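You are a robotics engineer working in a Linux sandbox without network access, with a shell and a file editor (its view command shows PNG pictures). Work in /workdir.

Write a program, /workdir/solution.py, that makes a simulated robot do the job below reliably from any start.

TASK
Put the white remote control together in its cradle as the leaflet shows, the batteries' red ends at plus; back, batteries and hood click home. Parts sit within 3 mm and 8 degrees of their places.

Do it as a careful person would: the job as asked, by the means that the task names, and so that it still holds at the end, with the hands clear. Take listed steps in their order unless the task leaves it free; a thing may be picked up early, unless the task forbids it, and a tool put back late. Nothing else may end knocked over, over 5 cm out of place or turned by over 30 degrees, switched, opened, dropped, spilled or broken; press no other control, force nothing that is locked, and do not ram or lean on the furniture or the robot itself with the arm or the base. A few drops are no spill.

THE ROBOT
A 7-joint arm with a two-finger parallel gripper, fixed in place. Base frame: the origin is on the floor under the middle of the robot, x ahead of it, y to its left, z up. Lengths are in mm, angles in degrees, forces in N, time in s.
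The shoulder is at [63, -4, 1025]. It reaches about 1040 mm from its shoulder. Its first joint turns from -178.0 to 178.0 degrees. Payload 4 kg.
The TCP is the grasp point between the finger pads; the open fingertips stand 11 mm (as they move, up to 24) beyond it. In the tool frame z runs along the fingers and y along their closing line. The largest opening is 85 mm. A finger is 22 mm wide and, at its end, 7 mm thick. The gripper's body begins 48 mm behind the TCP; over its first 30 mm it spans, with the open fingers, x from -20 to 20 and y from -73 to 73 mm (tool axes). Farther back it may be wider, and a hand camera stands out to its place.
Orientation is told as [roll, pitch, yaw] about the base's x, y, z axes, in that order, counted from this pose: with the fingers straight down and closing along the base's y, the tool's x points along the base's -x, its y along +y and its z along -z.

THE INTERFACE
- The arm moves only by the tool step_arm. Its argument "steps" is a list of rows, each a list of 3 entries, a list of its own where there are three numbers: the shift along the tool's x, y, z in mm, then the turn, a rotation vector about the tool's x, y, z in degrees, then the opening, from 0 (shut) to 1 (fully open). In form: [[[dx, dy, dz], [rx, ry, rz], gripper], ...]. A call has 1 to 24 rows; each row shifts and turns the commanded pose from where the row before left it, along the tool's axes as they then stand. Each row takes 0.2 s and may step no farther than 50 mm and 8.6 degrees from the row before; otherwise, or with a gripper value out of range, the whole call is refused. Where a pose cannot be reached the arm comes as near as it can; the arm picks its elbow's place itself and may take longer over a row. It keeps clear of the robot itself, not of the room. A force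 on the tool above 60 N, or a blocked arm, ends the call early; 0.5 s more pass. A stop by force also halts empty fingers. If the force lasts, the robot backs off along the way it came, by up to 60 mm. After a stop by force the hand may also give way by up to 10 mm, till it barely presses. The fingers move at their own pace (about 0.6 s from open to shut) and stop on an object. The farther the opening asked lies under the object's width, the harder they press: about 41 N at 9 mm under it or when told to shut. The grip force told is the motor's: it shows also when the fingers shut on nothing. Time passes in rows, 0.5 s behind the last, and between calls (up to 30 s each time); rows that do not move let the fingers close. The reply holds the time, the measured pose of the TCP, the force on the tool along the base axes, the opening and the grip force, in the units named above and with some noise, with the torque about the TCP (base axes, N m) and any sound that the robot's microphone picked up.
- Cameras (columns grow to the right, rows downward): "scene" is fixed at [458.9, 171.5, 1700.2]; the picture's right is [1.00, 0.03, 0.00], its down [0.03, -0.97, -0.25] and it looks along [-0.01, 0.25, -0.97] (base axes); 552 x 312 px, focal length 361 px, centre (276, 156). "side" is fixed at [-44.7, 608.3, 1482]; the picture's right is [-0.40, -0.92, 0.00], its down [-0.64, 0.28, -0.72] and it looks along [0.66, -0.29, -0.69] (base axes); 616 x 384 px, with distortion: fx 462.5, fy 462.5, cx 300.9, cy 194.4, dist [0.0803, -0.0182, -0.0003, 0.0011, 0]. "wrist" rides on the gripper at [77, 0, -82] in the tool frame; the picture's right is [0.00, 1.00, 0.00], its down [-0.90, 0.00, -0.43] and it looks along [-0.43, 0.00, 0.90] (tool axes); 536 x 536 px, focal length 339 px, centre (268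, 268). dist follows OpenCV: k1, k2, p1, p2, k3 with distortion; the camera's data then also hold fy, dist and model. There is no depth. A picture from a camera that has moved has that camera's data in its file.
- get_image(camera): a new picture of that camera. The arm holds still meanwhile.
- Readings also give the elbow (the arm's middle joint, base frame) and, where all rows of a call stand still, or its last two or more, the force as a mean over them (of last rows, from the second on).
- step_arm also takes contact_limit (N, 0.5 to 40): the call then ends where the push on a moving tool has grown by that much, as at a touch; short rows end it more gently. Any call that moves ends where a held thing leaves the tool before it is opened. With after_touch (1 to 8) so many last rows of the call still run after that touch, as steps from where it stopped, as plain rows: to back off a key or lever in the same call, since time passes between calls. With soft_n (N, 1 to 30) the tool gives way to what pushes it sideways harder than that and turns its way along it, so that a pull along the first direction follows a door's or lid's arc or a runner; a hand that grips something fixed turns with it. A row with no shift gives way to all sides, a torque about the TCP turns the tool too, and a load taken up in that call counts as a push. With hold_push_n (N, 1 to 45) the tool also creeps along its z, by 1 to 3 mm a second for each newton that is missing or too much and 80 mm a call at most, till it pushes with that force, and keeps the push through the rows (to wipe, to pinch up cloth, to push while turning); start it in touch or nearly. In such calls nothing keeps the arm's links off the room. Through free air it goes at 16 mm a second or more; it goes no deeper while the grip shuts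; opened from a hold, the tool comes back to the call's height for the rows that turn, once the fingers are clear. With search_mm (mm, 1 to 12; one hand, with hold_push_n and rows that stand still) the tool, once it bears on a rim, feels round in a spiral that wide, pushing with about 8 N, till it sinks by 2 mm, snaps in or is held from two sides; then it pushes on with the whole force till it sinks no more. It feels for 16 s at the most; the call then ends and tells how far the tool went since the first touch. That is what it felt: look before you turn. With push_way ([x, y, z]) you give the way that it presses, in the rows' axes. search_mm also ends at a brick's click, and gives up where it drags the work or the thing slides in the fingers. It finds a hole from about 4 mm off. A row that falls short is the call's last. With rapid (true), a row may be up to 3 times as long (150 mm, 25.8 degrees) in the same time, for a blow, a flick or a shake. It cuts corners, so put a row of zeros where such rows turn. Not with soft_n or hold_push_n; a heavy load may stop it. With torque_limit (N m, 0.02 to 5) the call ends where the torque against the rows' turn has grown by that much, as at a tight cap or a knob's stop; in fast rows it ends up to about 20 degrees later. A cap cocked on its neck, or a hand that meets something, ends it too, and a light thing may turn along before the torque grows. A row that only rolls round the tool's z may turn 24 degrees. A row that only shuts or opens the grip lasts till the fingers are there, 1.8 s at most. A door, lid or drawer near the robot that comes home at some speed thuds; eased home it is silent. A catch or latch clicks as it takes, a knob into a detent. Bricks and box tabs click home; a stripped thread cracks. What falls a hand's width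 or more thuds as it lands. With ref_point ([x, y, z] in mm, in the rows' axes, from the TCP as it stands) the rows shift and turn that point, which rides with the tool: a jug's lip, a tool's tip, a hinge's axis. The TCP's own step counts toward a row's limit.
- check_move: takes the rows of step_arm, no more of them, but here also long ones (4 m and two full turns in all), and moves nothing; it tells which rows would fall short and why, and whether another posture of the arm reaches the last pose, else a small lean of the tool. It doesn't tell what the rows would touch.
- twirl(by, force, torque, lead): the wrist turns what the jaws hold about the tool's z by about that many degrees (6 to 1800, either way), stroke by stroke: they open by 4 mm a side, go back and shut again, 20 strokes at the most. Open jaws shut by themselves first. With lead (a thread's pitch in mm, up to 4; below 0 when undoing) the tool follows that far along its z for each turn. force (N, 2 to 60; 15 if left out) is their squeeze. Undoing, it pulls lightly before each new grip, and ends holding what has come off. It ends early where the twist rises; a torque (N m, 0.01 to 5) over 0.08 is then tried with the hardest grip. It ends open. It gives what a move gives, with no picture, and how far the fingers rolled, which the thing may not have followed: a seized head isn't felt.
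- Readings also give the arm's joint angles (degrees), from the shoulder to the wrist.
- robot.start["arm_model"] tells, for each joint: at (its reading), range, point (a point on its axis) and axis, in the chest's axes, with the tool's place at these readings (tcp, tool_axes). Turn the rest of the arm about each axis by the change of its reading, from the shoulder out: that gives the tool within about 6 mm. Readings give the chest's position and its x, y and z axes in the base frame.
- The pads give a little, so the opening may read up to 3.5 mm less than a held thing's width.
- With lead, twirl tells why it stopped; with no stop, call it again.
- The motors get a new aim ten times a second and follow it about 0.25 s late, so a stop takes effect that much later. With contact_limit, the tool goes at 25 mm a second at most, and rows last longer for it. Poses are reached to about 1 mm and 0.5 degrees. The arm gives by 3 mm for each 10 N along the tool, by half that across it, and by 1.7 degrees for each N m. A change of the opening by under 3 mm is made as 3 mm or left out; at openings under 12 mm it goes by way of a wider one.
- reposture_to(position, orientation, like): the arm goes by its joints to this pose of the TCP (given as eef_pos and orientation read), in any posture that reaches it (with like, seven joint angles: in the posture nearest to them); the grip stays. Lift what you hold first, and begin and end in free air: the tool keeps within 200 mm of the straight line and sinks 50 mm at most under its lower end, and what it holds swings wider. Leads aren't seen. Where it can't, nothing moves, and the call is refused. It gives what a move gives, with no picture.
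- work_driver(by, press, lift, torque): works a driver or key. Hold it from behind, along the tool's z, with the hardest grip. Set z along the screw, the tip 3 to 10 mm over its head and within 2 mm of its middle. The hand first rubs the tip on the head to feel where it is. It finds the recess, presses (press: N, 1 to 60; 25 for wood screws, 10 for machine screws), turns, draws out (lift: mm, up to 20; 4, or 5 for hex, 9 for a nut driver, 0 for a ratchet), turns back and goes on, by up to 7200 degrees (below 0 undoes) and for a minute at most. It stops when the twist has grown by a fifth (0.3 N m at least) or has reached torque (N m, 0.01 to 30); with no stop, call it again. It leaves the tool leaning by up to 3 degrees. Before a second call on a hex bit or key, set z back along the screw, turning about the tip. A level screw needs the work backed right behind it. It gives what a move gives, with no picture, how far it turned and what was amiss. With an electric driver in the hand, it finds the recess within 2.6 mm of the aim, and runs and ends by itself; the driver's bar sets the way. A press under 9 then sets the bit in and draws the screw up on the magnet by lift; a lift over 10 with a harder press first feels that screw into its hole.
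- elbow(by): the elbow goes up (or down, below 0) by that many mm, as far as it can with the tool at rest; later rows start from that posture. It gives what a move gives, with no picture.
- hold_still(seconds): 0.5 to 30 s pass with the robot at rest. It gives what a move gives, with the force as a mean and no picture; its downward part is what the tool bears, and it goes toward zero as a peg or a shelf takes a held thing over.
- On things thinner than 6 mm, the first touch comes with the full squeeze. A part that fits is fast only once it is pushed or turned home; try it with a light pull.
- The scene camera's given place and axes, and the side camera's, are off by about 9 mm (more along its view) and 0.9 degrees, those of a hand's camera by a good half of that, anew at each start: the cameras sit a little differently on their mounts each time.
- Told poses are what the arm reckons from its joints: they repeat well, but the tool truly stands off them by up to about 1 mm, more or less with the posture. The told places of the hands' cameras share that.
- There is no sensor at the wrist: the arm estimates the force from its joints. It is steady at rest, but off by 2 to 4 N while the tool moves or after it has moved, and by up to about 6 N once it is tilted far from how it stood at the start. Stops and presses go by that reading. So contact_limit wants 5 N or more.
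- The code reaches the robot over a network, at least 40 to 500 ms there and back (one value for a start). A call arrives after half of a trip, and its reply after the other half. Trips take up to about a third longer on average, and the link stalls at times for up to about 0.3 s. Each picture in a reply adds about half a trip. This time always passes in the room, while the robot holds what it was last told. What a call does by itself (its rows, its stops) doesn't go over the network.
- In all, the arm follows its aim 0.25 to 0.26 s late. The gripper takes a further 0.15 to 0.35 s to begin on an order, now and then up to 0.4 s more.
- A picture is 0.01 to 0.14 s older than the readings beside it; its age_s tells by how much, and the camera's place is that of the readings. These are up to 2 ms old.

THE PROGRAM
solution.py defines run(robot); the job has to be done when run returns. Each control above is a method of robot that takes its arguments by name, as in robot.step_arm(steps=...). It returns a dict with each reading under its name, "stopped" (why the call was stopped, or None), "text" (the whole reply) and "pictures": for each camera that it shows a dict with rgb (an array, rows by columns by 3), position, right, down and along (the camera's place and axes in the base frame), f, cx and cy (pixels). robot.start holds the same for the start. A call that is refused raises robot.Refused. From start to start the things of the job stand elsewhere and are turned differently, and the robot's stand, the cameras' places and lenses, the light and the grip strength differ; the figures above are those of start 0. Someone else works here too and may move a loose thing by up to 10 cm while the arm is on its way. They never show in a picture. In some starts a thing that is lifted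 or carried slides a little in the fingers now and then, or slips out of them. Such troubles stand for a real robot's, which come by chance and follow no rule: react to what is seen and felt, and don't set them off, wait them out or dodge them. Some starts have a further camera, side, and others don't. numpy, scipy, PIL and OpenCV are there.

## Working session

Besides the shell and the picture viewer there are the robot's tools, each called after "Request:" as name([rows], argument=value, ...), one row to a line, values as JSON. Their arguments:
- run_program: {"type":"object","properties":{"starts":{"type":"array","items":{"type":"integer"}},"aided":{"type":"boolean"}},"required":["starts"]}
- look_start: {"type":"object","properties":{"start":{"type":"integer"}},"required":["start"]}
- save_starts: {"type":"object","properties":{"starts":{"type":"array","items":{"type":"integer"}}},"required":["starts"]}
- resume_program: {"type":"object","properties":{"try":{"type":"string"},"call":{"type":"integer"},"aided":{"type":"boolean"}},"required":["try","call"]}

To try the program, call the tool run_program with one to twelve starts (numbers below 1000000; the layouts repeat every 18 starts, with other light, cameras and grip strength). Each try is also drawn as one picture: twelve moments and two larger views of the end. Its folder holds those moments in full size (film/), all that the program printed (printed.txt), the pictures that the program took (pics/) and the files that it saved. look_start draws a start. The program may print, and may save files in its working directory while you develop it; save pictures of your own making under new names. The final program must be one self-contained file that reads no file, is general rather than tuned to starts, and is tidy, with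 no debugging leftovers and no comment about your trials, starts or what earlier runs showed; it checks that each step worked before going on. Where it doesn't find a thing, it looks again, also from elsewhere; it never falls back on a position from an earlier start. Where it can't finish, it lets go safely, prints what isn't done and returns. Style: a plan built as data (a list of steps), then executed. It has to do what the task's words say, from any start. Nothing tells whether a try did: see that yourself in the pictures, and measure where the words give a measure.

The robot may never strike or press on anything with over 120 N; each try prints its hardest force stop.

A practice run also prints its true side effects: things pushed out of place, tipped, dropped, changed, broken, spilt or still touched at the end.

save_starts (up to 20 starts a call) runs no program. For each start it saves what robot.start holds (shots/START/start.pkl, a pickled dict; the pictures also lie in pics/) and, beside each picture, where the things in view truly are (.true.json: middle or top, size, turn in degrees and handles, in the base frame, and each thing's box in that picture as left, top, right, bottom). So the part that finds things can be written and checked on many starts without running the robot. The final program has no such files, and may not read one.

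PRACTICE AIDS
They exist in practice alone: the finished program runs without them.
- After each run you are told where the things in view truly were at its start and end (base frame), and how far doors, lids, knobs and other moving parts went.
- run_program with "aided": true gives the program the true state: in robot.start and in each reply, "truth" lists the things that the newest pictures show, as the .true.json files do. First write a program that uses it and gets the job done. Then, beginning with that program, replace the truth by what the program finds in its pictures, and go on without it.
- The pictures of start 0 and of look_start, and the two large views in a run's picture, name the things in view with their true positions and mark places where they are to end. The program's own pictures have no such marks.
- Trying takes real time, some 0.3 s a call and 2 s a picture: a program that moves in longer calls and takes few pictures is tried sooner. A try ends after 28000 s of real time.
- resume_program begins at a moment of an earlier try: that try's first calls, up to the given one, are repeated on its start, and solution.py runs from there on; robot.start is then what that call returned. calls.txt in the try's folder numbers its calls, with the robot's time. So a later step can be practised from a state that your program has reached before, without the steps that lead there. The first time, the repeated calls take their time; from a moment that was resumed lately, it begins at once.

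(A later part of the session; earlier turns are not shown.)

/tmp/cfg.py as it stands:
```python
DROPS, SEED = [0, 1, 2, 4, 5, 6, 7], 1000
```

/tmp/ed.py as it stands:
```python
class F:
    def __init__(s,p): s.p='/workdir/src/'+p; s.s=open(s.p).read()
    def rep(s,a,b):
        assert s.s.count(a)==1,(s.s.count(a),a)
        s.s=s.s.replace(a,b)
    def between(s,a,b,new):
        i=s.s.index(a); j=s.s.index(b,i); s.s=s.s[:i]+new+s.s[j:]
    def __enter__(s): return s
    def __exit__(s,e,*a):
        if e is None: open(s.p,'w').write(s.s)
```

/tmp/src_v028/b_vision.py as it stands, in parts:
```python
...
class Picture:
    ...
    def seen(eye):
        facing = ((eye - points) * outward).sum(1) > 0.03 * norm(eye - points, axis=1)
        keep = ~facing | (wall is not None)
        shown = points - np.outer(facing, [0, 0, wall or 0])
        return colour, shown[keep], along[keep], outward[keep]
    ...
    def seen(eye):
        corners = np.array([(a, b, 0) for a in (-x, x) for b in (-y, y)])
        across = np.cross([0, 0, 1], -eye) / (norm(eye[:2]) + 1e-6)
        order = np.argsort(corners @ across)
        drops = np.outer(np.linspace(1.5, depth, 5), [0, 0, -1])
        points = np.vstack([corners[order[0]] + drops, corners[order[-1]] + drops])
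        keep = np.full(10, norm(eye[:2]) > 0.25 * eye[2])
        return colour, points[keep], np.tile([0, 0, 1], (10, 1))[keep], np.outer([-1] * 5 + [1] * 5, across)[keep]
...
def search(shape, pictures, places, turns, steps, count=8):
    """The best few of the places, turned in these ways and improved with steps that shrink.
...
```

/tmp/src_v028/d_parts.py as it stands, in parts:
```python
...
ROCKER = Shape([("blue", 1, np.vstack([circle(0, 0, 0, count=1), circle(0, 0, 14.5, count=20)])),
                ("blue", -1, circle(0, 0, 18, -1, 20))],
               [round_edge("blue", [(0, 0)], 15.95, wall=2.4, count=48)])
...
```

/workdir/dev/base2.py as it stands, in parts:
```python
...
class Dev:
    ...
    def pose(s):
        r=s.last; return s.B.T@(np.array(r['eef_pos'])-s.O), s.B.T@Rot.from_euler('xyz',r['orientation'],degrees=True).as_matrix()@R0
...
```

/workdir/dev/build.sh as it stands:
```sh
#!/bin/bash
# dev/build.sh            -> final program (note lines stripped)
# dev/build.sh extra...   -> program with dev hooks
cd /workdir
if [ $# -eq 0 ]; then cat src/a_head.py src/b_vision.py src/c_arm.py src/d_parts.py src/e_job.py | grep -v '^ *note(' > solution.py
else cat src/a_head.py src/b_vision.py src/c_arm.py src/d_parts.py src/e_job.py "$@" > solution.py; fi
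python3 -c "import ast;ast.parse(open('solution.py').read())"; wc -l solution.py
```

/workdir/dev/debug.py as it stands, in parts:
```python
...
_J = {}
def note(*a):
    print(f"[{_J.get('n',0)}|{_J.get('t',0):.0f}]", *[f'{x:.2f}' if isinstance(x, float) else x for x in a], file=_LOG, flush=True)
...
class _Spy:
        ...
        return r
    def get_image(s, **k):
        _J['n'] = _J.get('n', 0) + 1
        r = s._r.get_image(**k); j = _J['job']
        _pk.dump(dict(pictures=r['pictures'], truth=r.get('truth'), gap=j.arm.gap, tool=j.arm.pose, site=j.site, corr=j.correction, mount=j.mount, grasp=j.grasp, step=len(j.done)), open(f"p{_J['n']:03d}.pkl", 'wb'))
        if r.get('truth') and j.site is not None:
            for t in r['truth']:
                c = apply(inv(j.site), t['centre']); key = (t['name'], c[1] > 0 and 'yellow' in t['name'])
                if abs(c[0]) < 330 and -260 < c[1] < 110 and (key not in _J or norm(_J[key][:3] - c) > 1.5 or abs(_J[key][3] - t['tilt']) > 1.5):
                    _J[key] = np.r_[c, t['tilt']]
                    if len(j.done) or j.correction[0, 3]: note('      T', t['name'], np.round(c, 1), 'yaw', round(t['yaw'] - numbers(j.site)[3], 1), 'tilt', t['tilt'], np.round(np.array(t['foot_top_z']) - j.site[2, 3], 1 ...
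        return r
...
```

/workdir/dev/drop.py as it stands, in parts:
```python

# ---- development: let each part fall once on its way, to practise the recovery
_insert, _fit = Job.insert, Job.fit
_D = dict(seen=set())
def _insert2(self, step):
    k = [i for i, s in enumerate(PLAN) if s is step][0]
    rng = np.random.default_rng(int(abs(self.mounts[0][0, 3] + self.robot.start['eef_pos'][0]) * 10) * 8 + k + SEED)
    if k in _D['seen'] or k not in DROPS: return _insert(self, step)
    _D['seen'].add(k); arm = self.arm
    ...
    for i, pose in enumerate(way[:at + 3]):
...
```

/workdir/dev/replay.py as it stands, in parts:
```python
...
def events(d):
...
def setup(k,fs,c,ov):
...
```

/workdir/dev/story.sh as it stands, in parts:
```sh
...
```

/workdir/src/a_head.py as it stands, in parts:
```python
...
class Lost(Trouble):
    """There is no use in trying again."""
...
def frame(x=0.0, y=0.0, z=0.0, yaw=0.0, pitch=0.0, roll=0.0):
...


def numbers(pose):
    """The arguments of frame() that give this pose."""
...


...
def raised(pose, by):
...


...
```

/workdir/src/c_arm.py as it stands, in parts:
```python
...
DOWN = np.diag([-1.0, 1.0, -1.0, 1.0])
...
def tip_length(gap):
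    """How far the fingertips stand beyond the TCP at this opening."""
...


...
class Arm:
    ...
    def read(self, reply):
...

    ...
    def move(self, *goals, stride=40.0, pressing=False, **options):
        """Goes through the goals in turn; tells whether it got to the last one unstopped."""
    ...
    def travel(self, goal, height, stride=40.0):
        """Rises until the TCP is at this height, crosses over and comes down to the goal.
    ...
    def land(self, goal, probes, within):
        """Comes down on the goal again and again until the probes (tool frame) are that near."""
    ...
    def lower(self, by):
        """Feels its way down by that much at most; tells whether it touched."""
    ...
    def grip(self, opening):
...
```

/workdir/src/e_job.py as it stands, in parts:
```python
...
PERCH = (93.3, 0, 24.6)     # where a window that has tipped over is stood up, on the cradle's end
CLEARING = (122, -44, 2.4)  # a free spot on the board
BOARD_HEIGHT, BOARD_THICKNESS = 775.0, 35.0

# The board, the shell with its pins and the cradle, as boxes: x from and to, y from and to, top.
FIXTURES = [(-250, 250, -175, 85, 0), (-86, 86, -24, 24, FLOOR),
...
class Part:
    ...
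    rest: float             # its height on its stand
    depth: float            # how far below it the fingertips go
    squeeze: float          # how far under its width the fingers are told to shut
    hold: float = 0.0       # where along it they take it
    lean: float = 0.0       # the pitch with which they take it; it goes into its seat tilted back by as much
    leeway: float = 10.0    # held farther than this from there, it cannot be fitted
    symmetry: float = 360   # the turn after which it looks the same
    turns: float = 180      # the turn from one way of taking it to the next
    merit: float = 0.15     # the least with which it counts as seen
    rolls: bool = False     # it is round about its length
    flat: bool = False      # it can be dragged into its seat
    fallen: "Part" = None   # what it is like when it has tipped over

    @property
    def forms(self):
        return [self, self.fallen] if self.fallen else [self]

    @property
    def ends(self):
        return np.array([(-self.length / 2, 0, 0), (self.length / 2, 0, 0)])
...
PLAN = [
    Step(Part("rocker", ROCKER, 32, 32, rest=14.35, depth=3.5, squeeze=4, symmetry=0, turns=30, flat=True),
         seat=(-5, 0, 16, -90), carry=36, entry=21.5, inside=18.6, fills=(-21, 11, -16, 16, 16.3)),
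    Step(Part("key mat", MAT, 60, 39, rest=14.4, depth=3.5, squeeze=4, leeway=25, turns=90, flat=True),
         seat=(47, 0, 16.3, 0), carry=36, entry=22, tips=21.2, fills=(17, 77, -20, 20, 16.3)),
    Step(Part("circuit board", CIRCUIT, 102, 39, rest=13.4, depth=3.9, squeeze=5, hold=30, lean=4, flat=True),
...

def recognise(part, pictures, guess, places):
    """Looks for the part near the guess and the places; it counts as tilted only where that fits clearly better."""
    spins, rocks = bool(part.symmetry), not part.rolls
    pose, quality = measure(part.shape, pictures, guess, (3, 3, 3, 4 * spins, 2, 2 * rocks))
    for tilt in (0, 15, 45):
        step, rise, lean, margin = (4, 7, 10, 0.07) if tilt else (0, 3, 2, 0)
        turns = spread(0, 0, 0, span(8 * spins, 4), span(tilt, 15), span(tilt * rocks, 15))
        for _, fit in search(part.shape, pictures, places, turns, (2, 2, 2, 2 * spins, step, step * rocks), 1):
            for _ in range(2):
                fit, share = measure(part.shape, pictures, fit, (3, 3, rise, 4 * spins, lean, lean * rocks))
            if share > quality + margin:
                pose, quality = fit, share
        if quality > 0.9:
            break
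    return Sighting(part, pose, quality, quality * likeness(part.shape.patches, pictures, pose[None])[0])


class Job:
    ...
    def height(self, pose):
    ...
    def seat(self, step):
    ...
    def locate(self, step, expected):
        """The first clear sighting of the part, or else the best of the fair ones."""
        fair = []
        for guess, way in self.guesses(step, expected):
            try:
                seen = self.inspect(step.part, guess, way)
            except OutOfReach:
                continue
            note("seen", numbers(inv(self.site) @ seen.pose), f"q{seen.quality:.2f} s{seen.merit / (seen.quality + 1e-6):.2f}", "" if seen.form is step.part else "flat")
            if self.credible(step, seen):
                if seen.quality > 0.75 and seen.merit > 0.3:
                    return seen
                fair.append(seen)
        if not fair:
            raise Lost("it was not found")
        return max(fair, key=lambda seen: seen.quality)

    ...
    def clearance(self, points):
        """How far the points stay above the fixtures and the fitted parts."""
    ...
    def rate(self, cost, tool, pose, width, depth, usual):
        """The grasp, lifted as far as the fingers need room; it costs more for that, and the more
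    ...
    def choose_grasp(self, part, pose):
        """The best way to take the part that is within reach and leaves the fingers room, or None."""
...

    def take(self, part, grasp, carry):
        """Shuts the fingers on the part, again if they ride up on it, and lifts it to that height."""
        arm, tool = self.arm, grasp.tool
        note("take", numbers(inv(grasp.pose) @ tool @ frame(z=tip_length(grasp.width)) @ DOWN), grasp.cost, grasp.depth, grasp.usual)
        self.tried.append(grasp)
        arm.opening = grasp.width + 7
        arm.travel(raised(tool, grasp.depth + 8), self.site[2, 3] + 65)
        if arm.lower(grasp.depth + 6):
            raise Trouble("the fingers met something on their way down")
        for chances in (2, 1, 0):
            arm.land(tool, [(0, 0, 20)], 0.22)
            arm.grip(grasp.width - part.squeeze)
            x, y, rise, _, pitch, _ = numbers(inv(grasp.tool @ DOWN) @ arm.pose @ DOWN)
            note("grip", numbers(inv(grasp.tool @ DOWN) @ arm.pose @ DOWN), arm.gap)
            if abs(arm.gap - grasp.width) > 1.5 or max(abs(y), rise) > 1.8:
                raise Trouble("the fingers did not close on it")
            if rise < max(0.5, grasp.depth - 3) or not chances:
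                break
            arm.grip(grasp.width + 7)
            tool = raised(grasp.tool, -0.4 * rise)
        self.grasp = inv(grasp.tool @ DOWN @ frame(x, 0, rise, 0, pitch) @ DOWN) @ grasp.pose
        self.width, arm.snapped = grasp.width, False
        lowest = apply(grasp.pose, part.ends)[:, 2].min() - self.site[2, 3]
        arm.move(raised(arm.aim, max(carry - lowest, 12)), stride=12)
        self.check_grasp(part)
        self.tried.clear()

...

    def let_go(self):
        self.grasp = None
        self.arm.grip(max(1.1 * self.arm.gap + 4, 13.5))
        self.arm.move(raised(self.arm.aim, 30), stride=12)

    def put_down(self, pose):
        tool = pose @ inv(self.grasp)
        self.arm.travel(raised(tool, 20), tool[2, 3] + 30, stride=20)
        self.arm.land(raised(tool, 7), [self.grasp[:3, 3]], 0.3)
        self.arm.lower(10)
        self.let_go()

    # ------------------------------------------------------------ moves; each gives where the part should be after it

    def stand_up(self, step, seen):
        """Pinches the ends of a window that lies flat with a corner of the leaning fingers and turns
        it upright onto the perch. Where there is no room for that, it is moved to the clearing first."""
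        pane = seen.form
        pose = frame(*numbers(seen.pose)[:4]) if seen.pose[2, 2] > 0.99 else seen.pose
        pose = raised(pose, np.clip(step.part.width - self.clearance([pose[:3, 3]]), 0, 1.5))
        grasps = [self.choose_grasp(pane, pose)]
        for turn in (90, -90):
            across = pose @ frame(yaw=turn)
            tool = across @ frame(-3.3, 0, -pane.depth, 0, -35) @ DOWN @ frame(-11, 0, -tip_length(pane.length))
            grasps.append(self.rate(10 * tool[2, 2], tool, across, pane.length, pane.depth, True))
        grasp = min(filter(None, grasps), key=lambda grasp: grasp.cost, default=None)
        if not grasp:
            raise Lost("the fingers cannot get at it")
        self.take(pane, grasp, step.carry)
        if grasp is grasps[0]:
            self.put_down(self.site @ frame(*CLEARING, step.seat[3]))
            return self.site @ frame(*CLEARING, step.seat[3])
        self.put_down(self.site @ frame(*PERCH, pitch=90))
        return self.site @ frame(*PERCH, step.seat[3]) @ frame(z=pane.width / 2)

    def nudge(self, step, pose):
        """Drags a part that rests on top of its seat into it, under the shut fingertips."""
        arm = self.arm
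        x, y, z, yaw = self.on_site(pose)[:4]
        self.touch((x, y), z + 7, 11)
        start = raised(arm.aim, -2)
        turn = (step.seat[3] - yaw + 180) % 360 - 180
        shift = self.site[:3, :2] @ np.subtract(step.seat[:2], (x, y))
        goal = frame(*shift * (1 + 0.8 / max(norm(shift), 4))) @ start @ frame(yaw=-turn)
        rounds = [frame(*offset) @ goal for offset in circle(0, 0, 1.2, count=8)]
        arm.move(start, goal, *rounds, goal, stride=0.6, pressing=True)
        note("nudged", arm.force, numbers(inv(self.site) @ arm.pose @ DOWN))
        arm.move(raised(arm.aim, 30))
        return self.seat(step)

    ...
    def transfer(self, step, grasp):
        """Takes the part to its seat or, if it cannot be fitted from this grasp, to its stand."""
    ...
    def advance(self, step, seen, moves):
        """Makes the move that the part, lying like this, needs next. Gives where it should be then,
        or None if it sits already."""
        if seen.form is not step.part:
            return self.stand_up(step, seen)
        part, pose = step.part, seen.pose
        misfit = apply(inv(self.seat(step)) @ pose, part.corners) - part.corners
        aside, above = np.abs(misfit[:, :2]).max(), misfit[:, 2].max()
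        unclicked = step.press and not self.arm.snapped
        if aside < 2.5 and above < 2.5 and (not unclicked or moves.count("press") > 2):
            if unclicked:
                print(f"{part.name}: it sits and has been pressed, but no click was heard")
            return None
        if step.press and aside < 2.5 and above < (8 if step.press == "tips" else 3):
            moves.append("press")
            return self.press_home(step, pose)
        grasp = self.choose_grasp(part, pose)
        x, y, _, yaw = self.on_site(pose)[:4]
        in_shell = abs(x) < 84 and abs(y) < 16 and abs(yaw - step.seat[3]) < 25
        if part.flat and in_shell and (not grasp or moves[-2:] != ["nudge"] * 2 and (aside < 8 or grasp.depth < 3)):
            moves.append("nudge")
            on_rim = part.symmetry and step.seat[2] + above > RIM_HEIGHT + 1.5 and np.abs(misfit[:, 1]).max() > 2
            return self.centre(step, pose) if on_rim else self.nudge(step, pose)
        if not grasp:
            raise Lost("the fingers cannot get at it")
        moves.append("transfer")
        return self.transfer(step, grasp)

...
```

```bash
cd /workdir && dev/story.sh 028_start1013 028_start1014 028_start1015 028_start1016 028_start1017 | cut -c1-700 | grep -E "^---|hood|battery"; grep -l "LOST" runs/028*/log.txt; for d in runs/028_start101[3-7]; do awk '/== hood/{p=1} p' $d/log.txt | grep -q LOST && awk '/== hood/{p=1} p' $d/log.txt | grep -E "seen|T white|LOST" | cut -c1-120; done
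```

```text
--- 028_start1013
battery: s1143(206,30,11,-0,-0,-0) T DROP s1176(20,4,37,-1,1,-0) T s1210(-56,-7,29,-0,0,-0) P s1222(-56,-7,24,-0,1,0) s1233(206,-20,11,-0,-0,0) T s1272(-57,-7,34,-0,-0,0) T s1358(-57,-7,24,1,-0,0) P s1390(-57,-7,24,1,0,-0) P s1424(-57,-7,24,1,-0,0)
battery: s1448(-59,-78,5,8,-0,-0) T !met s1466(-59,-78,5,8,-1,0) T !met s1485(-59,-78,5,8,0,-0) T !met s1503(-59,-78,5,8,-0,0) Tu s1537(205,30,11,-0,0,0) T DROP s1568(14,18,37,1,1,-0) T s1602(-57,7,30,-0,1,-0) P s1616(-57,7,26,-0,-1,0)
hood: s1631(-32,-111,12,0,0,8) T DROP s1662(-42,-63,11,-1,0,-8) T !met s1681(-42,-63,12,-1,0,-7) T !met s1700(-42,-63,12,-1,1,-8) T !close s1733(-42,-58,11,-1,0,-7) Tu s1773(-32,-111,12,0,0,8) T s1818(-61,0,32,-0,1,-0)
--- 028_start1014
battery: s438(205,30,11,0,-0,0) T DROP s465(182,33,9,-17,-12,-0) T !close s495(205,-20,11,0,-0,0) T s522(-57,-7,30,-0,1,0) P s537(-57,-7,24,-1,-0,0)
battery: s558(182,33,9,-17,-12,-0) T !close s575(182,32,9,-17,-12,-0) T !close s596(182,33,9,-17,-12,-0) T !close s620(181,31,9,-18,-11,-0) T !close s650(181,31,9,-18,-11,-0) T DROP s675(-57,6,30,-1,-5,-0) P s693(-58,7,24,-1,-1,0)
hood: s708(-29,-105,14,-0,-0,-1) T DROP s739(-47,-54,18,-0,0,25) Tu s781(-29,-104,14,-0,0,-0) T s822(-60,0,32,-0,1,-0)
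--- 028_start1015
battery: s412(206,30,11,-0,-0,-0) T DROP s439(194,32,11,7,-0,0) T !close s473(194,32,11,7,-0,0) T !close s506(194,32,10,7,-0,0) T !close s540(194,32,11,6,-0,-0) Tu !close s574(206,-20,11,0,-0,0) T s628(-57,-7,30,-1,6,-0) T s655(-57,-7,30,-1,0,0) P s673(-57,-8,24,-1,1,0)
battery: s697(196,33,11,7,-0,0) T !close s728(196,33,11,6,-0,0) T !close s756(196,33,11,6,-0,0) T !close s789(196,33,11,7,0,0) Tu !close s824(197,33,11,7,-0,0) T DROP s850(-21,4,37,0,-0,-0) T s875(-58,7,29,-0,-0,0) P s894(-57,7,24,0,-0,-0)
hood: s909(-28,-110,11,-3,0,8) T DROP s938(-37,-74,11,-3,0,-8) T s977(-60,0,32,-0,1,0)
--- 028_start1016
battery: s394(205,29,10,0,-1,0) T DROP s418(205,-21,11,-0,-1,-0) T s443(-58,-7,29,0,-0,-0) P s459(-57,-7,24,1,-1,0)
battery: s483(130,19,5,-0,-0,0) T !met s501(130,19,5,-0,0,0) T !met s519(130,19,5,-0,-0,0) T !met s536(130,19,5,-0,-1,-0) Tu !met s551(130,19,5,-0,0,0) T !met s569(130,19,5,-0,-0,0) T DROP s595(64,15,37,2,-0,-0) T s622(-57,7,29,-0,-0,0) P s638(-57,7,23,-0,-1,0)
hood: s653(-30,-104,14,0,0,0) T DROP s677(-58,-31,19,111,-3,0)? s686(-54,-37,21,5,1,40) s693(59,-0,33,-179,3,-4)? s702(59,0,33,-179,4,-2)? LOST it was not found
--- 028_start1017
battery: s1136(205,-21,11,-0,-0,0) T DROP s1157(205,29,11,-0,0,0) T s1228(-57,-7,35,-1,1,-0) T s1265(-58,-7,24,-1,0,0) P s1287(-57,-8,24,-0,-0,0)
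battery: s1308(-57,7,30,-2,-0,-0) P s1324(-57,7,25,0,-1,0)
hood: s1339(-28,-110,12,5,0,8) T DROP s1366(-44,-54,9,6,0,0) Tu s1408(-29,-111,12,5,0,8) T s1447(-61,1,33,0,1,0)
runs/028_start1013/log.txt
runs/028_start1016/log.txt
runs/028_start1017/log.txt
[653|840] seen [ -30.24 -104.35   14.22    0.04    0.      0.3 ] q1.00 s0.97 
[664|854]       T white battery hood [ -30.7 -104.7   43.6] yaw -0.10 tilt 0 [39.6 47.6]
[671|865]       T white battery hood [-52.5 -34.6  19.6] yaw 5.90 tilt 45 [-0.4 39.6]
[677|873] seen [-57.66 -30.71  18.66 111.15  -3.26   0.01] q0.18 s0.16 
[686|886] seen [-54.5  -37.04  21.08   4.69   1.28  39.87] q0.61 s0.19 
[693|898] seen [  59.09   -0.11   33.27 -179.02    2.81   -3.5 ] q0.35 s0.27 
[702|914] seen [  58.89    0.1    32.81 -179.15    3.51   -2.48] q0.38 s0.28 
[705|920] LOST it was not found
```

```bash
cd /workdir && python3 - <<'E'
import glob,re
for f in sorted(glob.glob('runs/02[3-8]_*/log.txt')):
    part=None
    for l in open(f):
        if '== ' in l: part=l.split('== ')[1].strip()
        m=re.search(r'seen \[(.*)\] q([\d.]+) s([\d.]+)',l)
        if m:
            q,s=float(m[2]),float(m[3])
            if q>0.5 and q*s>0.04 and not(q>0.75 and q*s>0.3) and part!='window': print(f[5:18],l.split()[0],part,[round(float(x)) for x in m[1].split()],q,s)
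E
```

```text
028_start1013 [1222|1795] battery [-56, -7, 24, 0, 1, 0] 0.74 1.0
028_start1016 [686|886] hood [-54, -37, 21, 5, 1, 40] 0.61 0.19
```

```bash
cd /workdir && python3 - <<'E'
import glob,re,collections, numpy as np
D=collections.defaultdict(list); B=collections.defaultdict(list)
for f in sorted(glob.glob('runs/02[0-8]_*/log.txt')):
    part=None
    for l in open(f):
        if '== ' in l: part=l.split('== ')[1].strip()
        m=re.search(r'seen \[(.*)\] q([\d.]+)(?: s([\d.]+))?',l)
        if m:
            q,s=float(m[2]),float(m[3] or 'nan'); v=[float(x) for x in m[1].split()]
            if q>0.55: D[part,abs(v[0])<90 and abs(v[1])<20].append((q,s))
            elif q>0.3: B[part].append((q,s))
for k in sorted(D):
    a=np.array(D[k]); print(k,len(a),'q',np.sort(a[:,0])[:5],'s',np.sort(a[:,1])[:5])
for k in B: print(k,sorted(B[k])[-6:])
E
```

```text
Traceback (most recent call last):
  File "<stdin>", line 12, in <module>
TypeError: '<' not supported between instances of 'NoneType' and 'str'
```

```bash
cd /workdir && python3 - <<'E'
import glob,re,collections, numpy as np
D=collections.defaultdict(list); B=collections.defaultdict(list)
for f in sorted(glob.glob('runs/02[0-8]_*/log.txt')):
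    part='?'
    for l in open(f):
        if '== ' in l: part=l.split('== ')[1].strip()
        m=re.search(r'seen \[(.*)\] q([\d.]+)(?: s([\d.]+))?',l)
        if m:
            q,s=float(m[2]),float(m[3] or 'nan'); v=[float(x) for x in m[1].split()]
            if q>0.55: D[part,abs(v[0])<90 and abs(v[1])<20].append((q,s))
            elif q>0.3: B[part].append((q,s))
for k in sorted(D):
    a=np.array(D[k]); print(k,len(a),'q',np.sort(a[:,0])[:5],'s',np.sort(a[:,1])[:5])
for k in B: print(k,sorted(B[k])[-6:])
E
```

```text
('?', False) 12 q [0.9  0.91 0.93 0.95 0.96] s [1. 1. 1. 1. 1.]
('back', False) 49 q [0.58 0.58 0.62 0.98 0.98] s [0.32 0.58 0.75 0.78 0.8 ]
('back', True) 45 q [0.57 0.99 0.99 1.   1.  ] s [0.81 0.81 0.81 0.82 0.82]
('battery', False) 149 q [0.58 0.68 0.95 0.95 0.96] s [0.84 0.85 0.85 0.86 0.86]
('battery', True) 167 q [0.65 0.66 0.67 0.72 0.74] s [0.49 0.5  0.5  0.51 0.51]
('circuit board', False) 56 q [0.91 0.93 0.97 0.97 0.97] s [0.86 0.97 0.97 0.98 0.98]
('circuit board', True) 93 q [0.89 0.93 0.93 0.93 0.93] s [0.88 0.91 0.93 0.93 0.94]
('hood', False) 64 q [0.57 0.61 0.61 0.61 0.61] s [0.19 0.42 0.64 0.73 0.95]
('hood', True) 34 q [0.98 0.99 0.99 0.99 1.  ] s [0.47 0.47 0.47 0.47 0.47]
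('key mat', False) 66 q [0.59 0.98 1.   1.   1.  ] s [0.89 0.97 0.97 0.98 0.99]
('key mat', True) 63 q [1. 1. 1. 1. 1.] s [0.68 0.7  0.71 0.72 0.72]
('rocker', False) 91 q [0.71 0.77 0.88 1.   1.  ] s [0.81 1.   1.   1.   1.  ]
('rocker', True) 56 q [0.82 1.   1.   1.   1.  ] s [0.99 1.   1.   1.   1.  ]
('window', False) 113 q [0.59 0.61 0.61 0.62 0.63] s [0.43 0.45 0.49 0.49 0.53]
('window', True) 41 q [0.83 0.84 0.85 0.86 0.87] s [0.91 0.95 0.96 0.97 0.97]
battery [(0.5, nan), (0.51, nan), (0.51, nan), (0.52, nan), (0.54, nan), (0.55, nan)]
hood [(0.42, nan), (0.43, nan), (0.45, nan), (0.51, nan), (0.51, nan), (0.52, nan)]
key mat [(0.32, nan), (0.46, nan)]
window [(0.49, 0.59), (0.5, 0.6), (0.53, nan), (0.55, nan), (0.55, 0.63), (0.55, 0.65)]
rocker [(0.43, nan), (0.47, nan)]
back [(0.37, nan)]
```

```bash
cd /workdir && python3 - <<'E'
import glob,re,collections, numpy as np
for f in sorted(glob.glob('runs/02[0-8]_*/log.txt')):
    part='?'
    for l in open(f):
        if '== ' in l: part=l.split('== ')[1].strip()
        m=re.search(r'seen \[(.*)\] q([\d.]+)(?: s([\d.]+))?',l)
        if m and part=='battery':
            q,s=float(m[2]),float(m[3] or 'nan'); v=[float(x) for x in m[1].split()]
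            if 0.2<q<0.85 and abs(v[0]+57)<10 and abs(v[1])<12: print(f[5:18],l.split()[0],np.round(v,1),q,s)
E
sed -n 1,40p dev/replay.py
```

```text
020_start0/lo [411|520] [-56.9   5.8  24.   -0.   -0.5   0. ] 0.84 nan
020_start101/ [316|444] [-57.5  -7.2  29.6  -0.1   0.3   0. ] 0.74 nan
020_start101/ [403|567] [-57.4   6.4  24.2   0.7  -1.9   0. ] 0.83 nan
020_start13/l [382|474] [-57.3  -7.9  29.7  -0.    4.5   0. ] 0.51 nan
020_start15/l [424|673] [-57.1   6.9  24.3  -1.8  -0.1  -0. ] 0.84 nan
020_start17/l [326|354] [-57.4  -7.5  29.6  -0.2   1.2  -0. ] 0.54 nan
020_start202/ [425|565] [-57.1   5.9  29.   -0.5  -0.3  -0. ] 0.74 nan
020_start9/lo [343|428] [-57.4  -7.3  29.6  -0.3  -0.1   0. ] 0.66 nan
020_start9/lo [408|515] [-57.5   7.3  23.8  -1.1  -0.6  -0. ] 0.82 nan
021_start1001 [446|493] [-57.    7.   24.2  -0.8  -0.9  -0. ] 0.84 nan
021_start1002 [346|441] [-57.2  -7.   23.4   0.1  -0.8   0. ] 0.84 nan
021_start1004 [410|453] [-57.2   6.4  24.    0.5  -0.6   0. ] 0.82 nan
021_start1005 [352|452] [-57.2  -7.4  30.    0.9  -1.6   0. ] 0.75 nan
021_start1006 [415|490] [-57.4   6.8  24.1   0.4  -0.4   0. ] 0.79 nan
021_start1008 [374|436] [-57.8  -7.3  23.9   0.6  -0.6  -0. ] 0.84 nan
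021_start1009 [394|531] [-57.1  -7.3  24.    0.7  -0.5   0. ] 0.84 nan
021_start1011 [407|606] [-57.3   6.7  29.8  -0.6  -1.5   0. ] 0.65 nan
021_start1012 [322|355] [-57.3  -7.   29.6   0.2   0.7   0. ] 0.72 nan
022_start1004 [666|763] [-57.3  -7.4  24.2   1.7  -1.1   0. ] 0.67 nan
022_start1005 [721|931] [-57.2   6.8  29.4  -0.4  -0.2   0.1] 0.82 nan
022_start1006 [811|1032] [-57.5  -7.2  24.7   0.6  -0.2   0. ] 0.82 nan
022_start1007 [876|1060] [-56.7  -8.   24.4   0.4  -1.1  -0. ] 0.82 nan
023_start1004 [622|752] [-57.   -7.4  24.2   0.   -0.4   0. ] 0.82 1.0
023_start1006 [575|674] [-56.6  -7.   25.3  -0.2  -0.6  -0. ] 0.82 1.0
028_start1013 [1222|1795] [-56.4  -6.8  23.9  -0.1   0.5   0. ] 0.74 1.0
028_start1013 [1358|1968] [-57.1  -6.7  24.1   0.5  -0.    0. ] 0.82 1.0
028_start1013 [1390|2007] [-57.2  -6.8  24.4   0.9   0.2  -0. ] 0.82 1.0
028_start1013 [1616|2325] [-56.9   6.8  25.6  -0.1  -1.1   0. ] 0.81 0.96
028_start1014 [537|678] [-57.1  -7.   24.1  -0.8  -0.2   0. ] 0.84 1.0
028_start1014 [693|890] [-57.6   6.8  24.2  -0.9  -0.7   0. ] 0.83 0.99
028_start1017 [1287|1569] [-57.4  -8.   24.1  -0.5  -0.1   0. ] 0.82 0.84
028_start1017 [1324|1614] [-57.4   6.7  24.5   0.4  -1.3   0. ] 0.82 0.96
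"""replays the 'seen' events of runs with the current recognise()"""
import sys,re
exec(open('dev/t.py').read()); note=lambda *a:None; exec(open('src/e_job.py').read())
def pic(f):
    r=pickle.load(open(f,'rb')); d=r['pictures']['wrist']; tool=camera_pose(d)@inv(r['mount'])
    p=Picture(d,r['corr'],[apply(tool,b) for b in hand_boxes(r['gap'])]); p.site=r['site']; p.raw=d['rgb']; p.name=f[-8:]; p.r=r; return p
def events(d):
    ns=sorted(int(f.split('/p')[-1][:-4]) for f in glob.glob(f'runs/{d}/p*.pkl')); k=-1; cands=[]; ov=None
    for l in open(f'runs/{d}/log.txt'):
        n=int(re.match(r'\[(\d+)',l)[1])
        if '] == ' in l: k+=1; cands=[]
        elif '] cand' in l: cands=[np.array(c.split(),float) for c in re.findall(r'@\[([^\]]*)\]',l)]; ov=n
        elif '] take' in l or '] nudged' in l or '] touch' in l: cands=[]
        elif '] seen' in l:
            old=np.array(re.search(r'seen \[([^\]]*)\]',l)[1].split(),float); q=max(map(float,re.findall(r'q(\d\.\d\d)',l)))
            i=ns.index(n); c=cands.pop(0) if cands else None
            yield k,n,[f'runs/{d}/p{m:03d}.pkl' for m in ns[i-1:i+1]],c,f'runs/{d}/p{ov:03d}.pkl',old,q
def setup(k,fs,c,ov):
    ps=[pic(f) for f in fs]; S=ps[0].site; g=S@frame(*(PLAN[k].seat if c is None else c))
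    way=np.array([0,0,1.]) if c is None else (g-pic(ov).camera)[:3,3]; z=numbers(inv(S)@g)[2]
    return ps,S,g,np.concatenate([frame(*way*(h-z)/way[2])@g@spread(span(9,3),span(9,3)) for h in np.arange(-31,44,3)])
if __name__=='__main__':
  for d in sys.argv[2:]:
    for k,n,fs,c,ov,old,q0 in events(d):
        if not eval(sys.argv[1]): continue
        ps,S,g,places=setup(k,fs,c,ov); t=time.time(); part=PLAN[k].part
        T,q=recognise(part,ps,g,places); new=numbers(inv(S)@T)
        if np.abs(new-old)[:3].max()>.6 or np.abs(new-old)[3:].max()>1.5 or (q>.55)!=(q0>.55):
            print(d,n,part.name[:6],np.round(old,1),f'q{q0:.2f} ->',np.round(new,1),f'q{q:.2f} s{likeness(part.shape.patches,ps,T[None])[0]:.2f} t{time.time()-t:.1f}',flush=True)
```

```bash
cd /workdir && nproc && cat > /tmp/rp.py <<'E'
import sys
__name__='x'
exec(open('dev/replay.py').read())
for d in sys.argv[1:]:
    for k,n,fs,c,ov,old,q0 in events(d):
        if not (k in (5,6) and q0<0.85 and abs(old[0]+57)<10): continue
        ps,S,g,places=setup(k,fs,c,ov); s=recognise(PLAN[k].part,ps,g,places)
        print(d,n,np.round(old,1),q0,'->',np.round(numbers(inv(S)@s.pose),1),f'q{s.quality:.2f} m{s.merit:.2f}',flush=True)
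E
ls runs | grep -E "^02[01]_" | xargs -P 4 -n 3 python3 /tmp/rp.py 2>&1 | cut -c1-170
```

```text
2
Traceback (most recent call last):
  File "/tmp/rp.py", line 3, in <module>
    exec(open('dev/replay.py').read())
    ~~~~^^^^^^^^^^^^^^^^^^^^^^^^^^^^^^
  File "<string>", line 3, in <module>
  File "<string>", line 21, in <module>
AttributeError: 'NoneType' object has no attribute '__dict__'. Did you mean: '__dir__'?
Traceback (most recent call last):
  File "/tmp/rp.py", line 3, in <module>
    exec(open('dev/replay.py').read())
    ~~~~^^^^^^^^^^^^^^^^^^^^^^^^^^^^^^
Traceback (most recent call last):
Traceback (most recent call last):
  File "<string>", line 3, in <module>
  File "<string>", line 21, in <module>
AttributeError: 'NoneType' object has no attribute '__dict__'. Did you mean: '__dir__'?
  File "/tmp/rp.py", line 3, in <module>
    exec(open('dev/replay.py').read())
    ~~~~^^^^^^^^^^^^^^^^^^^^^^^^^^^^^^
  File "<string>", line 3, in <module>
  File "<string>", line 21, in <module>
    return wrap(cls)
    return _process_class(cls, init, repr, eq, order, unsafe_hash,
                          frozen, match_args, kw_only, slots,
                          weakref_slot)
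    and _is_type(type, cls, dataclasses, dataclasses.KW_ONLY,
        ~~~~~~~~^^^^^^^^^^^^^^^^^^^^^^^^^^^^^^^^^^^^^^^^^^^^^
                 _is_kw_only))):
                 ^^^^^^^^^^^^
    ns = sys.modules.get(cls.__module__).__dict__
         ^^^^^^^^^^^^^^^^^^^^^^^^^^^^^^^^^^^^^^^^
AttributeError: 'NoneType' object has no attribute '__dict__'. Did you mean: '__dir__'?
  File "/tmp/rp.py", line 3, in <module>
    exec(open('dev/replay.py').read())
    ~~~~^^^^^^^^^^^^^^^^^^^^^^^^^^^^^^
  File "<string>", line 3, in <module>
  File "<string>", line 21, in <module>
    return wrap(cls)
    return _process_class(cls, init, repr, eq, order, unsafe_hash,
                          frozen, match_args, kw_only, slots,
                          weakref_slot)
    and _is_type(type, cls, dataclasses, dataclasses.KW_ONLY,
        ~~~~~~~~^^^^^^^^^^^^^^^^^^^^^^^^^^^^^^^^^^^^^^^^^^^^^
                 _is_kw_only))):
                 ^^^^^^^^^^^^
    ns = sys.modules.get(cls.__module__).__dict__
         ^^^^^^^^^^^^^^^^^^^^^^^^^^^^^^^^^^^^^^^^
AttributeError: 'NoneType' object has no attribute '__dict__'. Did you mean: '__dir__'?
Traceback (most recent call last):
  File "/tmp/rp.py", line 3, in <module>
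    exec(open('dev/replay.py').read())
    ~~~~^^^^^^^^^^^^^^^^^^^^^^^^^^^^^^
  File "<string>", line 3, in <module>
  File "<string>", line 21, in <module>
AttributeError: 'NoneType' object has no attribute '__dict__'. Did you mean: '__dir__'?
Traceback (most recent call last):
  File "/tmp/rp.py", line 3, in <module>
    exec(open('dev/replay.py').read())
    ~~~~^^^^^^^^^^^^^^^^^^^^^^^^^^^^^^
  File "<string>", line 3, in <module>
  File "<string>", line 21, in <module>
AttributeError: 'NoneType' object has no attribute '__dict__'. Did you mean: '__dir__'?
Traceback (most recent call last):
  File "/tmp/rp.py", line 3, in <module>
    exec(open('dev/replay.py').read())
    ~~~~^^^^^^^^^^^^^^^^^^^^^^^^^^^^^^
  File "<string>", line 3, in <module>
  File "<string>", line 21, in <module>
AttributeError: 'NoneType' object has no attribute '__dict__'. Did you mean: '__dir__'?
Traceback (most recent call last):
  File "/tmp/rp.py", line 3, in <module>
    exec(open('dev/replay.py').read())
    ~~~~^^^^^^^^^^^^^^^^^^^^^^^^^^^^^^
  File "<string>", line 3, in <module>
  File "<string>", line 21, in <module>
AttributeError: 'NoneType' object has no attribute '__dict__'. Did you mean: '__dir__'?
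```

```bash
cd /workdir && sed -i 's/    fallen: "Part" = None   # what it is like when it has tipped over/    fallen: object = None   # the part that it is when it has tipped over/' src/e_job.py && ls runs | grep -E "^02[01]_" | xargs -P 2 -n 11 python3 /tmp/rp.py 2>&1 | cut -c1-170 | tail -30
```

```text
021_start1002 346 [-57.2  -7.   23.4   0.1  -0.8   0. ] 0.84 -> [-57.2  -7.   23.4   0.1  -0.8   0. ] q0.84 m0.84
020_start0 411 [-56.9   5.8  24.   -0.   -0.5   0. ] 0.84 -> [-56.9   5.8  24.   -0.   -0.5   0. ] q0.84 m0.83
021_start1006 415 [-57.4   6.8  24.1   0.4  -0.4   0. ] 0.83 -> [-57.4   6.7  24.2   0.3  -0.4   0. ] q0.80 m0.78
020_start101 403 [-57.4   6.4  24.2   0.7  -1.9   0. ] 0.83 -> [-57.4   6.4  24.2   0.7  -1.9   0. ] q0.83 m0.82
020_start15 424 [-57.1   6.9  24.3  -1.8  -0.1  -0. ] 0.84 -> [-57.1   6.9  24.3  -1.8  -0.1  -0. ] q0.84 m0.83
020_start9 408 [-57.5   7.3  23.8  -1.1  -0.6  -0. ] 0.82 -> [-57.5   7.3  23.8  -1.1  -0.6  -0. ] q0.82 m0.81
021_start1001 446 [-57.    7.   24.2  -0.8  -0.9  -0. ] 0.84 -> [-57.    7.   24.2  -0.8  -0.9  -0. ] q0.84 m0.83
```

```bash
cd /workdir && python3 - <<'E'
import glob,re,collections, numpy as np
N={'rocker':[(-210,-105)],'key mat':[(-125,-105)],'circuit board':[(-185,5)],'window':[(140,5)],'back':[(125,-100)],'battery':[(205,-20),(205,30)],'hood':[(-30,-105)]}
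n=0; starts=set()
for f in sorted(glob.glob('runs/0[0-2]*_*/log.txt')):
    part=None; first=False; fol=[]
    for l in open(f):
        if '== ' in l: part=l.split('== ')[1].strip(); first=True
        m=re.search(r'seen \[([^\]]*)\]',l)
        if m and first and part in N:
            first=False; n+=1; starts.add(f.split('start')[1].split('/')[0]); v=np.array(m[1].split(),float)
            d=min(np.hypot(*(v[:2]-p)) for p in N[part])
            if d>4 and not f[5:8] in('022','023','028'): print(f[5:18],l.split()[0],part,np.round(v))
        m=re.search(r'follow \[([^\]]*)\]',l)
        if m and np.abs(np.array(m[1].split(),float)[:2]).max()>2.5 and f[5:8]!='028': print(f[5:18],l[:80].strip())
print(n,len(starts))
E
```

```text
428 37
```

```bash
cd /workdir && python3 - <<'E'
exec(open('/tmp/ed.py').read())
with F('e_job.py') as f:
    f.rep('''CLEARING = (122, -44, 2.4)  # a free spot on the board
''','''CLEARING = (122, -44, 2.4)  # a free spot on the board
TIPPING = (-205, -45)       # a free spot where a rocker that lies on its back is turned over
BOSS_WIDTH, BOSS_HEIGHT = 25.6, 3.6
''')
    f.rep('merit: float = 0.15 ','merit: float = 0.1  ')
    f.rep('''        """The first clear sighting of the part, or else the best of the fair ones."""''',
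          '''        """The first sighting of the part that is clear or as expected, or else the best of the fair ones."""''')
    f.rep('''                if seen.quality > 0.75 and seen.merit > 0.3:
''','''                as_expected = guess is expected and norm((seen.pose - guess)[:3, 3]) < 12
                if as_expected or seen.quality > 0.75 and seen.merit > 0.3:
''')
    f.rep('''    def take(self, part, grasp, carry):''','''    def pinch(self, pose, hold, width, depth):
        """A grasp with a corner of the fingers, which lean far enough to turn the part upright, or None."""
        tool = pose @ frame(hold, 0, -depth, 0, -35) @ DOWN @ frame(-11, 0, -tip_length(width))
        return self.rate(10 * tool[2, 2], tool, pose, width, depth, True)

    def take(self, part, grasp, carry):''')
    f.between('''    def let_go(self):''','''    # ------------------------------------------------------------ moves;''','''    def let_go(self, least=13.5):
        self.grasp = None
        self.arm.grip(max(1.1 * self.arm.gap + 4, least))
        self.arm.move(raised(self.arm.aim, 30), stride=12)

    def put_down(self, pose, opening=13.5):
        tool = pose @ inv(self.grasp)
        self.arm.travel(raised(tool, 20), tool[2, 3] + 30, stride=20)
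        self.arm.land(raised(tool, 7), [self.grasp[:3, 3]], 0.3)
        self.arm.lower(10)
        self.let_go(opening)

''')
    f.between('''        grasps = [self.choose_grasp(pane, pose)]''','''        self.take(pane, grasp, step.carry)''','''        grasps = [self.choose_grasp(pane, pose)]
        grasps += [self.pinch(pose @ frame(yaw=turn), -3.3, pane.length, pane.depth) for turn in (90, -90)]
        grasp = cheapest(grasps)
''')
    f.rep('''    def nudge(self, step, pose):''','''    def turn_over(self, step, pose):
        """Pinches the boss of a rocker that lies on its back, tips it past upright and lets it topple."""
        top = frame(*raised(pose, step.part.thickness - self.clearance([pose[:3, 3]]) + BOSS_HEIGHT)[:3, 3])
        grasps = [self.pinch(top @ frame(yaw=turn), 0, BOSS_WIDTH, BOSS_HEIGHT - 0.4) for turn in range(0, 360, 30)]
        self.take(step.part, cheapest(grasps), step.carry)
        self.put_down(self.site @ frame(*TIPPING, 22, -90, 97), step.part.width + 8)
        return self.site @ frame(*TIPPING, step.part.thickness + BOSS_HEIGHT) @ frame(y=-12, yaw=step.seat[3])

    def nudge(self, step, pose):'''.replace('step.part.thickness','FLANGE'))
    f.rep('BOSS_WIDTH, BOSS_HEIGHT = 25.6, 3.6\n',"FLANGE, BOSS_HEIGHT, BOSS_WIDTH = 2.4, 3.6, 25.6    # the rocker's disc and the key under it\n")
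    f.rep('''def recognise(''','''def cheapest(grasps):
    if not any(grasps):
        raise Lost("the fingers cannot get at it")
    return min(filter(None, grasps), key=lambda grasp: grasp.cost)


def recognise(''')
    f.rep('''        part, pose = step.part, seen.pose
        misfit =''','''        part, pose = step.part, seen.pose
        if part.shape is ROCKER and max(self.height(pose), self.clearance([pose[:3, 3]])) < FLANGE + 2:
            return self.turn_over(step, pose)
        misfit =''')
    f.rep('''        if not grasp:
            raise Lost("the fingers cannot get at it")
        moves.append("transfer")
        return self.transfer(step, grasp)''','''        moves.append("transfer")
        return self.transfer(step, cheapest([grasp]))''')
E
echo "DROPS, SEED = [0], 1000; PLAN = PLAN[:3]" > /tmp/cfg.py; dev/build.sh dev/debug.py dev/drop.py /tmp/cfg.py
```

```text
1283 solution.py
```

Request:
run_program(starts=[1013,1017,1018], aided=true)

```text
start 1013: the program crashed; ended at 0 s after 1 calls; force stops 0; side effects: none; picture: runs/031_start1013/film.png
truly, at the start (base frame, mm): round blue rocker middle [191.0, 601.0, 785.0], turned -45.0 degrees; black key mat middle [251.0, 541.0, 785.0], turned -45.0 degrees; green circuit board middle [286.0, 661.0, 789.0], turned -45.0 degrees; red window middle [516.0, 431.0, 788.0], turned -45.0 degrees; back shell middle [431.0, 368.0, 787.0], turned -45.0 degrees; yellow battery middle [544.0, 368.0, 785.0], turned -45.0 degrees; yellow battery middle [580.0, 403.0, 785.0], turned -45.0 degrees; white battery hood middle [318.0, 474.0, 784.0], turned -45.0 degrees; thick cradle board middle [382.0, 495.0, 766.0], turned -45.0 degrees; front shell middle [414.0, 527.0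, 791.0], turned -45.0 degrees
truly, at the end (base frame, mm): round blue rocker middle [191.0, 601.0, 785.0], turned -45.0 degrees; black key mat middle [251.0, 541.0, 785.0], turned -45.0 degrees; green circuit board middle [286.0, 661.0, 789.0], turned -45.0 degrees; red window middle [516.0, 431.0, 788.0], turned -45.0 degrees; back shell middle [431.0, 368.0, 787.0], turned -45.0 degrees; yellow battery middle [544.0, 368.0, 785.0], turned -45.0 degrees; yellow battery middle [580.0, 403.0, 785.0], turned -45.0 degrees; white battery hood middle [318.0, 474.0, 784.0], turned -45.0 degrees; thick cradle board middle [382.0, 495.0, 766.0], turned -45.0 degrees; front shell middle [414.0, 527.0, 791.0], turned -45.0 degrees
Traceback (most recent call last):
  File "solution.py", line 1261, in run
    try: _run(_Spy(robot))
         ~~~~^^^^^^^^^^^^^
  File "solution.py", line 1218, in run
    job.get_bearings()
    ~~~~~~~~~~~~~~~~^^
  File "solution.py", line 852, in get_bearings
    self.find_site()
    ~~~~~~~~~~~~~~^^
  File "solution.py", line 811, in find_site
    overview = self.survey(BOARD_MIDDLE)
  File "solution.py", line 782, in survey
    return self.look(spot, -90, 15, 350)
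           ~~~~~~~~~^^^^^^^^^^^^^^^^^^^^
  File "solution.py", line 777, in look
    self.arm.travel(tool, self.site[2, 3] + 70)
    ~~~~~~~~~~~~~~~^^^^^^^^^^^^^^^^^^^^^^^^^^^^
  File "solution.py", line 481, in travel
    if self.can_move(*route):
       ~~~~~~~~~~~~~^^^^^^^^
  File "solution.py", line 453, in can_move
    return "fall short" not in self.robot.check_move(steps=self.rows(goals, 300, 30)[0])["text"]
                               ^^^^^^^^^^^^^^^^^^^^^
AttributeError: '_Spy' object has no attribute 'check_move'

start 1017: the program crashed; ended at 0 s after 1 calls; force stops 0; side effects: none; picture: runs/031_start1017/film.png
truly, at the start (base frame, mm): round blue rocker middle [120.0, 530.0, 785.0], turned -45.0 degrees; black key mat middle [180.0, 470.0, 785.0], turned -45.0 degrees; green circuit board middle [216.0, 590.0, 789.0], turned -45.0 degrees; red window middle [445.0, 361.0, 788.0], turned -45.0 degrees; back shell middle [361.0, 297.0, 787.0], turned -45.0 degrees; yellow battery middle [474.0, 297.0, 785.0], turned -45.0 degrees; yellow battery middle [509.0, 332.0, 785.0], turned -45.0 degrees; white battery hood middle [247.0, 403.0, 784.0], turned -45.0 degrees; front shell middle [343.0, 456.0, 791.0], turned -45.0 degrees; thick cradle board middle [311.0, 424.0, 766.0], turned -45.0 degrees; remote leaflet middle [472.0, 615.0, 873.0], turned -44.0 degrees
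truly, at the end (base frame, mm): round blue rocker middle [120.0, 530.0, 785.0], turned -45.0 degrees; black key mat middle [180.0, 470.0, 785.0], turned -45.0 degrees; green circuit board middle [216.0, 590.0, 789.0], turned -45.0 degrees; red window middle [445.0, 361.0, 788.0], turned -45.0 degrees; back shell middle [361.0, 297.0, 787.0], turned -45.0 degrees; yellow battery middle [474.0, 297.0, 785.0], turned -45.0 degrees; yellow battery middle [509.0, 332.0, 785.0], turned -45.0 degrees; white battery hood middle [247.0, 403.0, 784.0], turned -45.0 degrees; front shell middle [343.0, 456.0, 791.0], turned -45.0 degrees; thick cradle board middle [311.0, 424.0, 766.0], turned -45.0 degrees; remote leaflet middle [472.0, 615.0, 873.0], turned -44.0 degrees
Traceback (most recent call last):
  File "solution.py", line 1261, in run
    try: _run(_Spy(robot))
         ~~~~^^^^^^^^^^^^^
  File "solution.py", line 1218, in run
    job.get_bearings()
    ~~~~~~~~~~~~~~~~^^
  File "solution.py", line 852, in get_bearings
    self.find_site()
    ~~~~~~~~~~~~~~^^
  File "solution.py", line 811, in find_site
    overview = self.survey(BOARD_MIDDLE)
  File "solution.py", line 782, in survey
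    return self.look(spot, -90, 15, 350)
           ~~~~~~~~~^^^^^^^^^^^^^^^^^^^^
  File "solution.py", line 777, in look
    self.arm.travel(tool, self.site[2, 3] + 70)
    ~~~~~~~~~~~~~~~^^^^^^^^^^^^^^^^^^^^^^^^^^^^
  File "solution.py", line 481, in travel
    if self.can_move(*route):
       ~~~~~~~~~~~~~^^^^^^^^
  File "solution.py", line 453, in can_move
    return "fall short" not in self.robot.check_move(steps=self.rows(goals, 300, 30)[0])["text"]
                               ^^^^^^^^^^^^^^^^^^^^^
AttributeError: '_Spy' object has no attribute 'check_move'

start 1018: the program crashed; ended at 0 s after 1 calls; force stops 0; side effects: none; picture: runs/031_start1018/film.png
truly, at the start (base frame, mm): round blue rocker middle [155.0, 636.0, 785.0], turned -45.0 degrees; black key mat middle [216.0, 576.0, 785.0], turned -45.0 degrees; green circuit board middle [251.0, 697.0, 789.0], turned -45.0 degrees; red window middle [481.0, 467.0, 788.0], turned -45.0 degrees; back shell middle [396.0, 403.0, 787.0], turned -45.0 degrees; yellow battery middle [509.0, 403.0, 785.0], turned -45.0 degrees; yellow battery middle [544.0, 439.0, 785.0], turned -45.0 degrees; white battery hood middle [283.0, 509.0, 784.0], turned -45.0 degrees
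truly, at the end (base frame, mm): round blue rocker middle [155.0, 636.0, 785.0], turned -45.0 degrees; black key mat middle [216.0, 576.0, 785.0], turned -45.0 degrees; green circuit board middle [251.0, 697.0, 789.0], turned -45.0 degrees; red window middle [481.0, 467.0, 788.0], turned -45.0 degrees; back shell middle [396.0, 403.0, 787.0], turned -45.0 degrees; yellow battery middle [509.0, 403.0, 785.0], turned -45.0 degrees; yellow battery middle [544.0, 439.0, 785.0], turned -45.0 degrees; white battery hood middle [283.0, 509.0, 784.0], turned -45.0 degrees
Traceback (most recent call last):
  File "solution.py", line 1261, in run
    try: _run(_Spy(robot))
         ~~~~^^^^^^^^^^^^^
  File "solution.py", line 1218, in run
    job.get_bearings()
    ~~~~~~~~~~~~~~~~^^
  File "solution.py", line 852, in get_bearings
    self.find_site()
    ~~~~~~~~~~~~~~^^
  File "solution.py", line 811, in find_site
    overview = self.survey(BOARD_MIDDLE)
  File "solution.py", line 782, in survey
    return self.look(spot, -90, 15, 350)
           ~~~~~~~~~^^^^^^^^^^^^^^^^^^^^
  File "solution.py", line 777, in look
    self.arm.travel(tool, self.site[2, 3] + 70)
    ~~~~~~~~~~~~~~~^^^^^^^^^^^^^^^^^^^^^^^^^^^^
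  File "solution.py", line 481, in travel
    if self.can_move(*route):
       ~~~~~~~~~~~~~^^^^^^^^
  File "solution.py", line 453, in can_move
    return "fall short" not in self.robot.check_move(steps=self.rows(goals, 300, 30)[0])["text"]
                               ^^^^^^^^^^^^^^^^^^^^^
AttributeError: '_Spy' object has no attribute 'check_move'
```

```bash
cd /workdir && python3 - <<'E'
s=open('dev/debug.py').read()
s=s.replace("    def get_image(s, **k):","""    def check_move(s, **k):
        _J['n'] = _J.get('n', 0) + 1
        r = s._r.check_move(**k)
        if 'every row' not in r['text']: note('   ! check', r['text'][:130])
        return r
    def get_image(s, **k):""")
open('dev/debug.py','w').write(s)
E
dev/build.sh dev/debug.py dev/drop.py /tmp/cfg.py
```

```text
1288 solution.py
```

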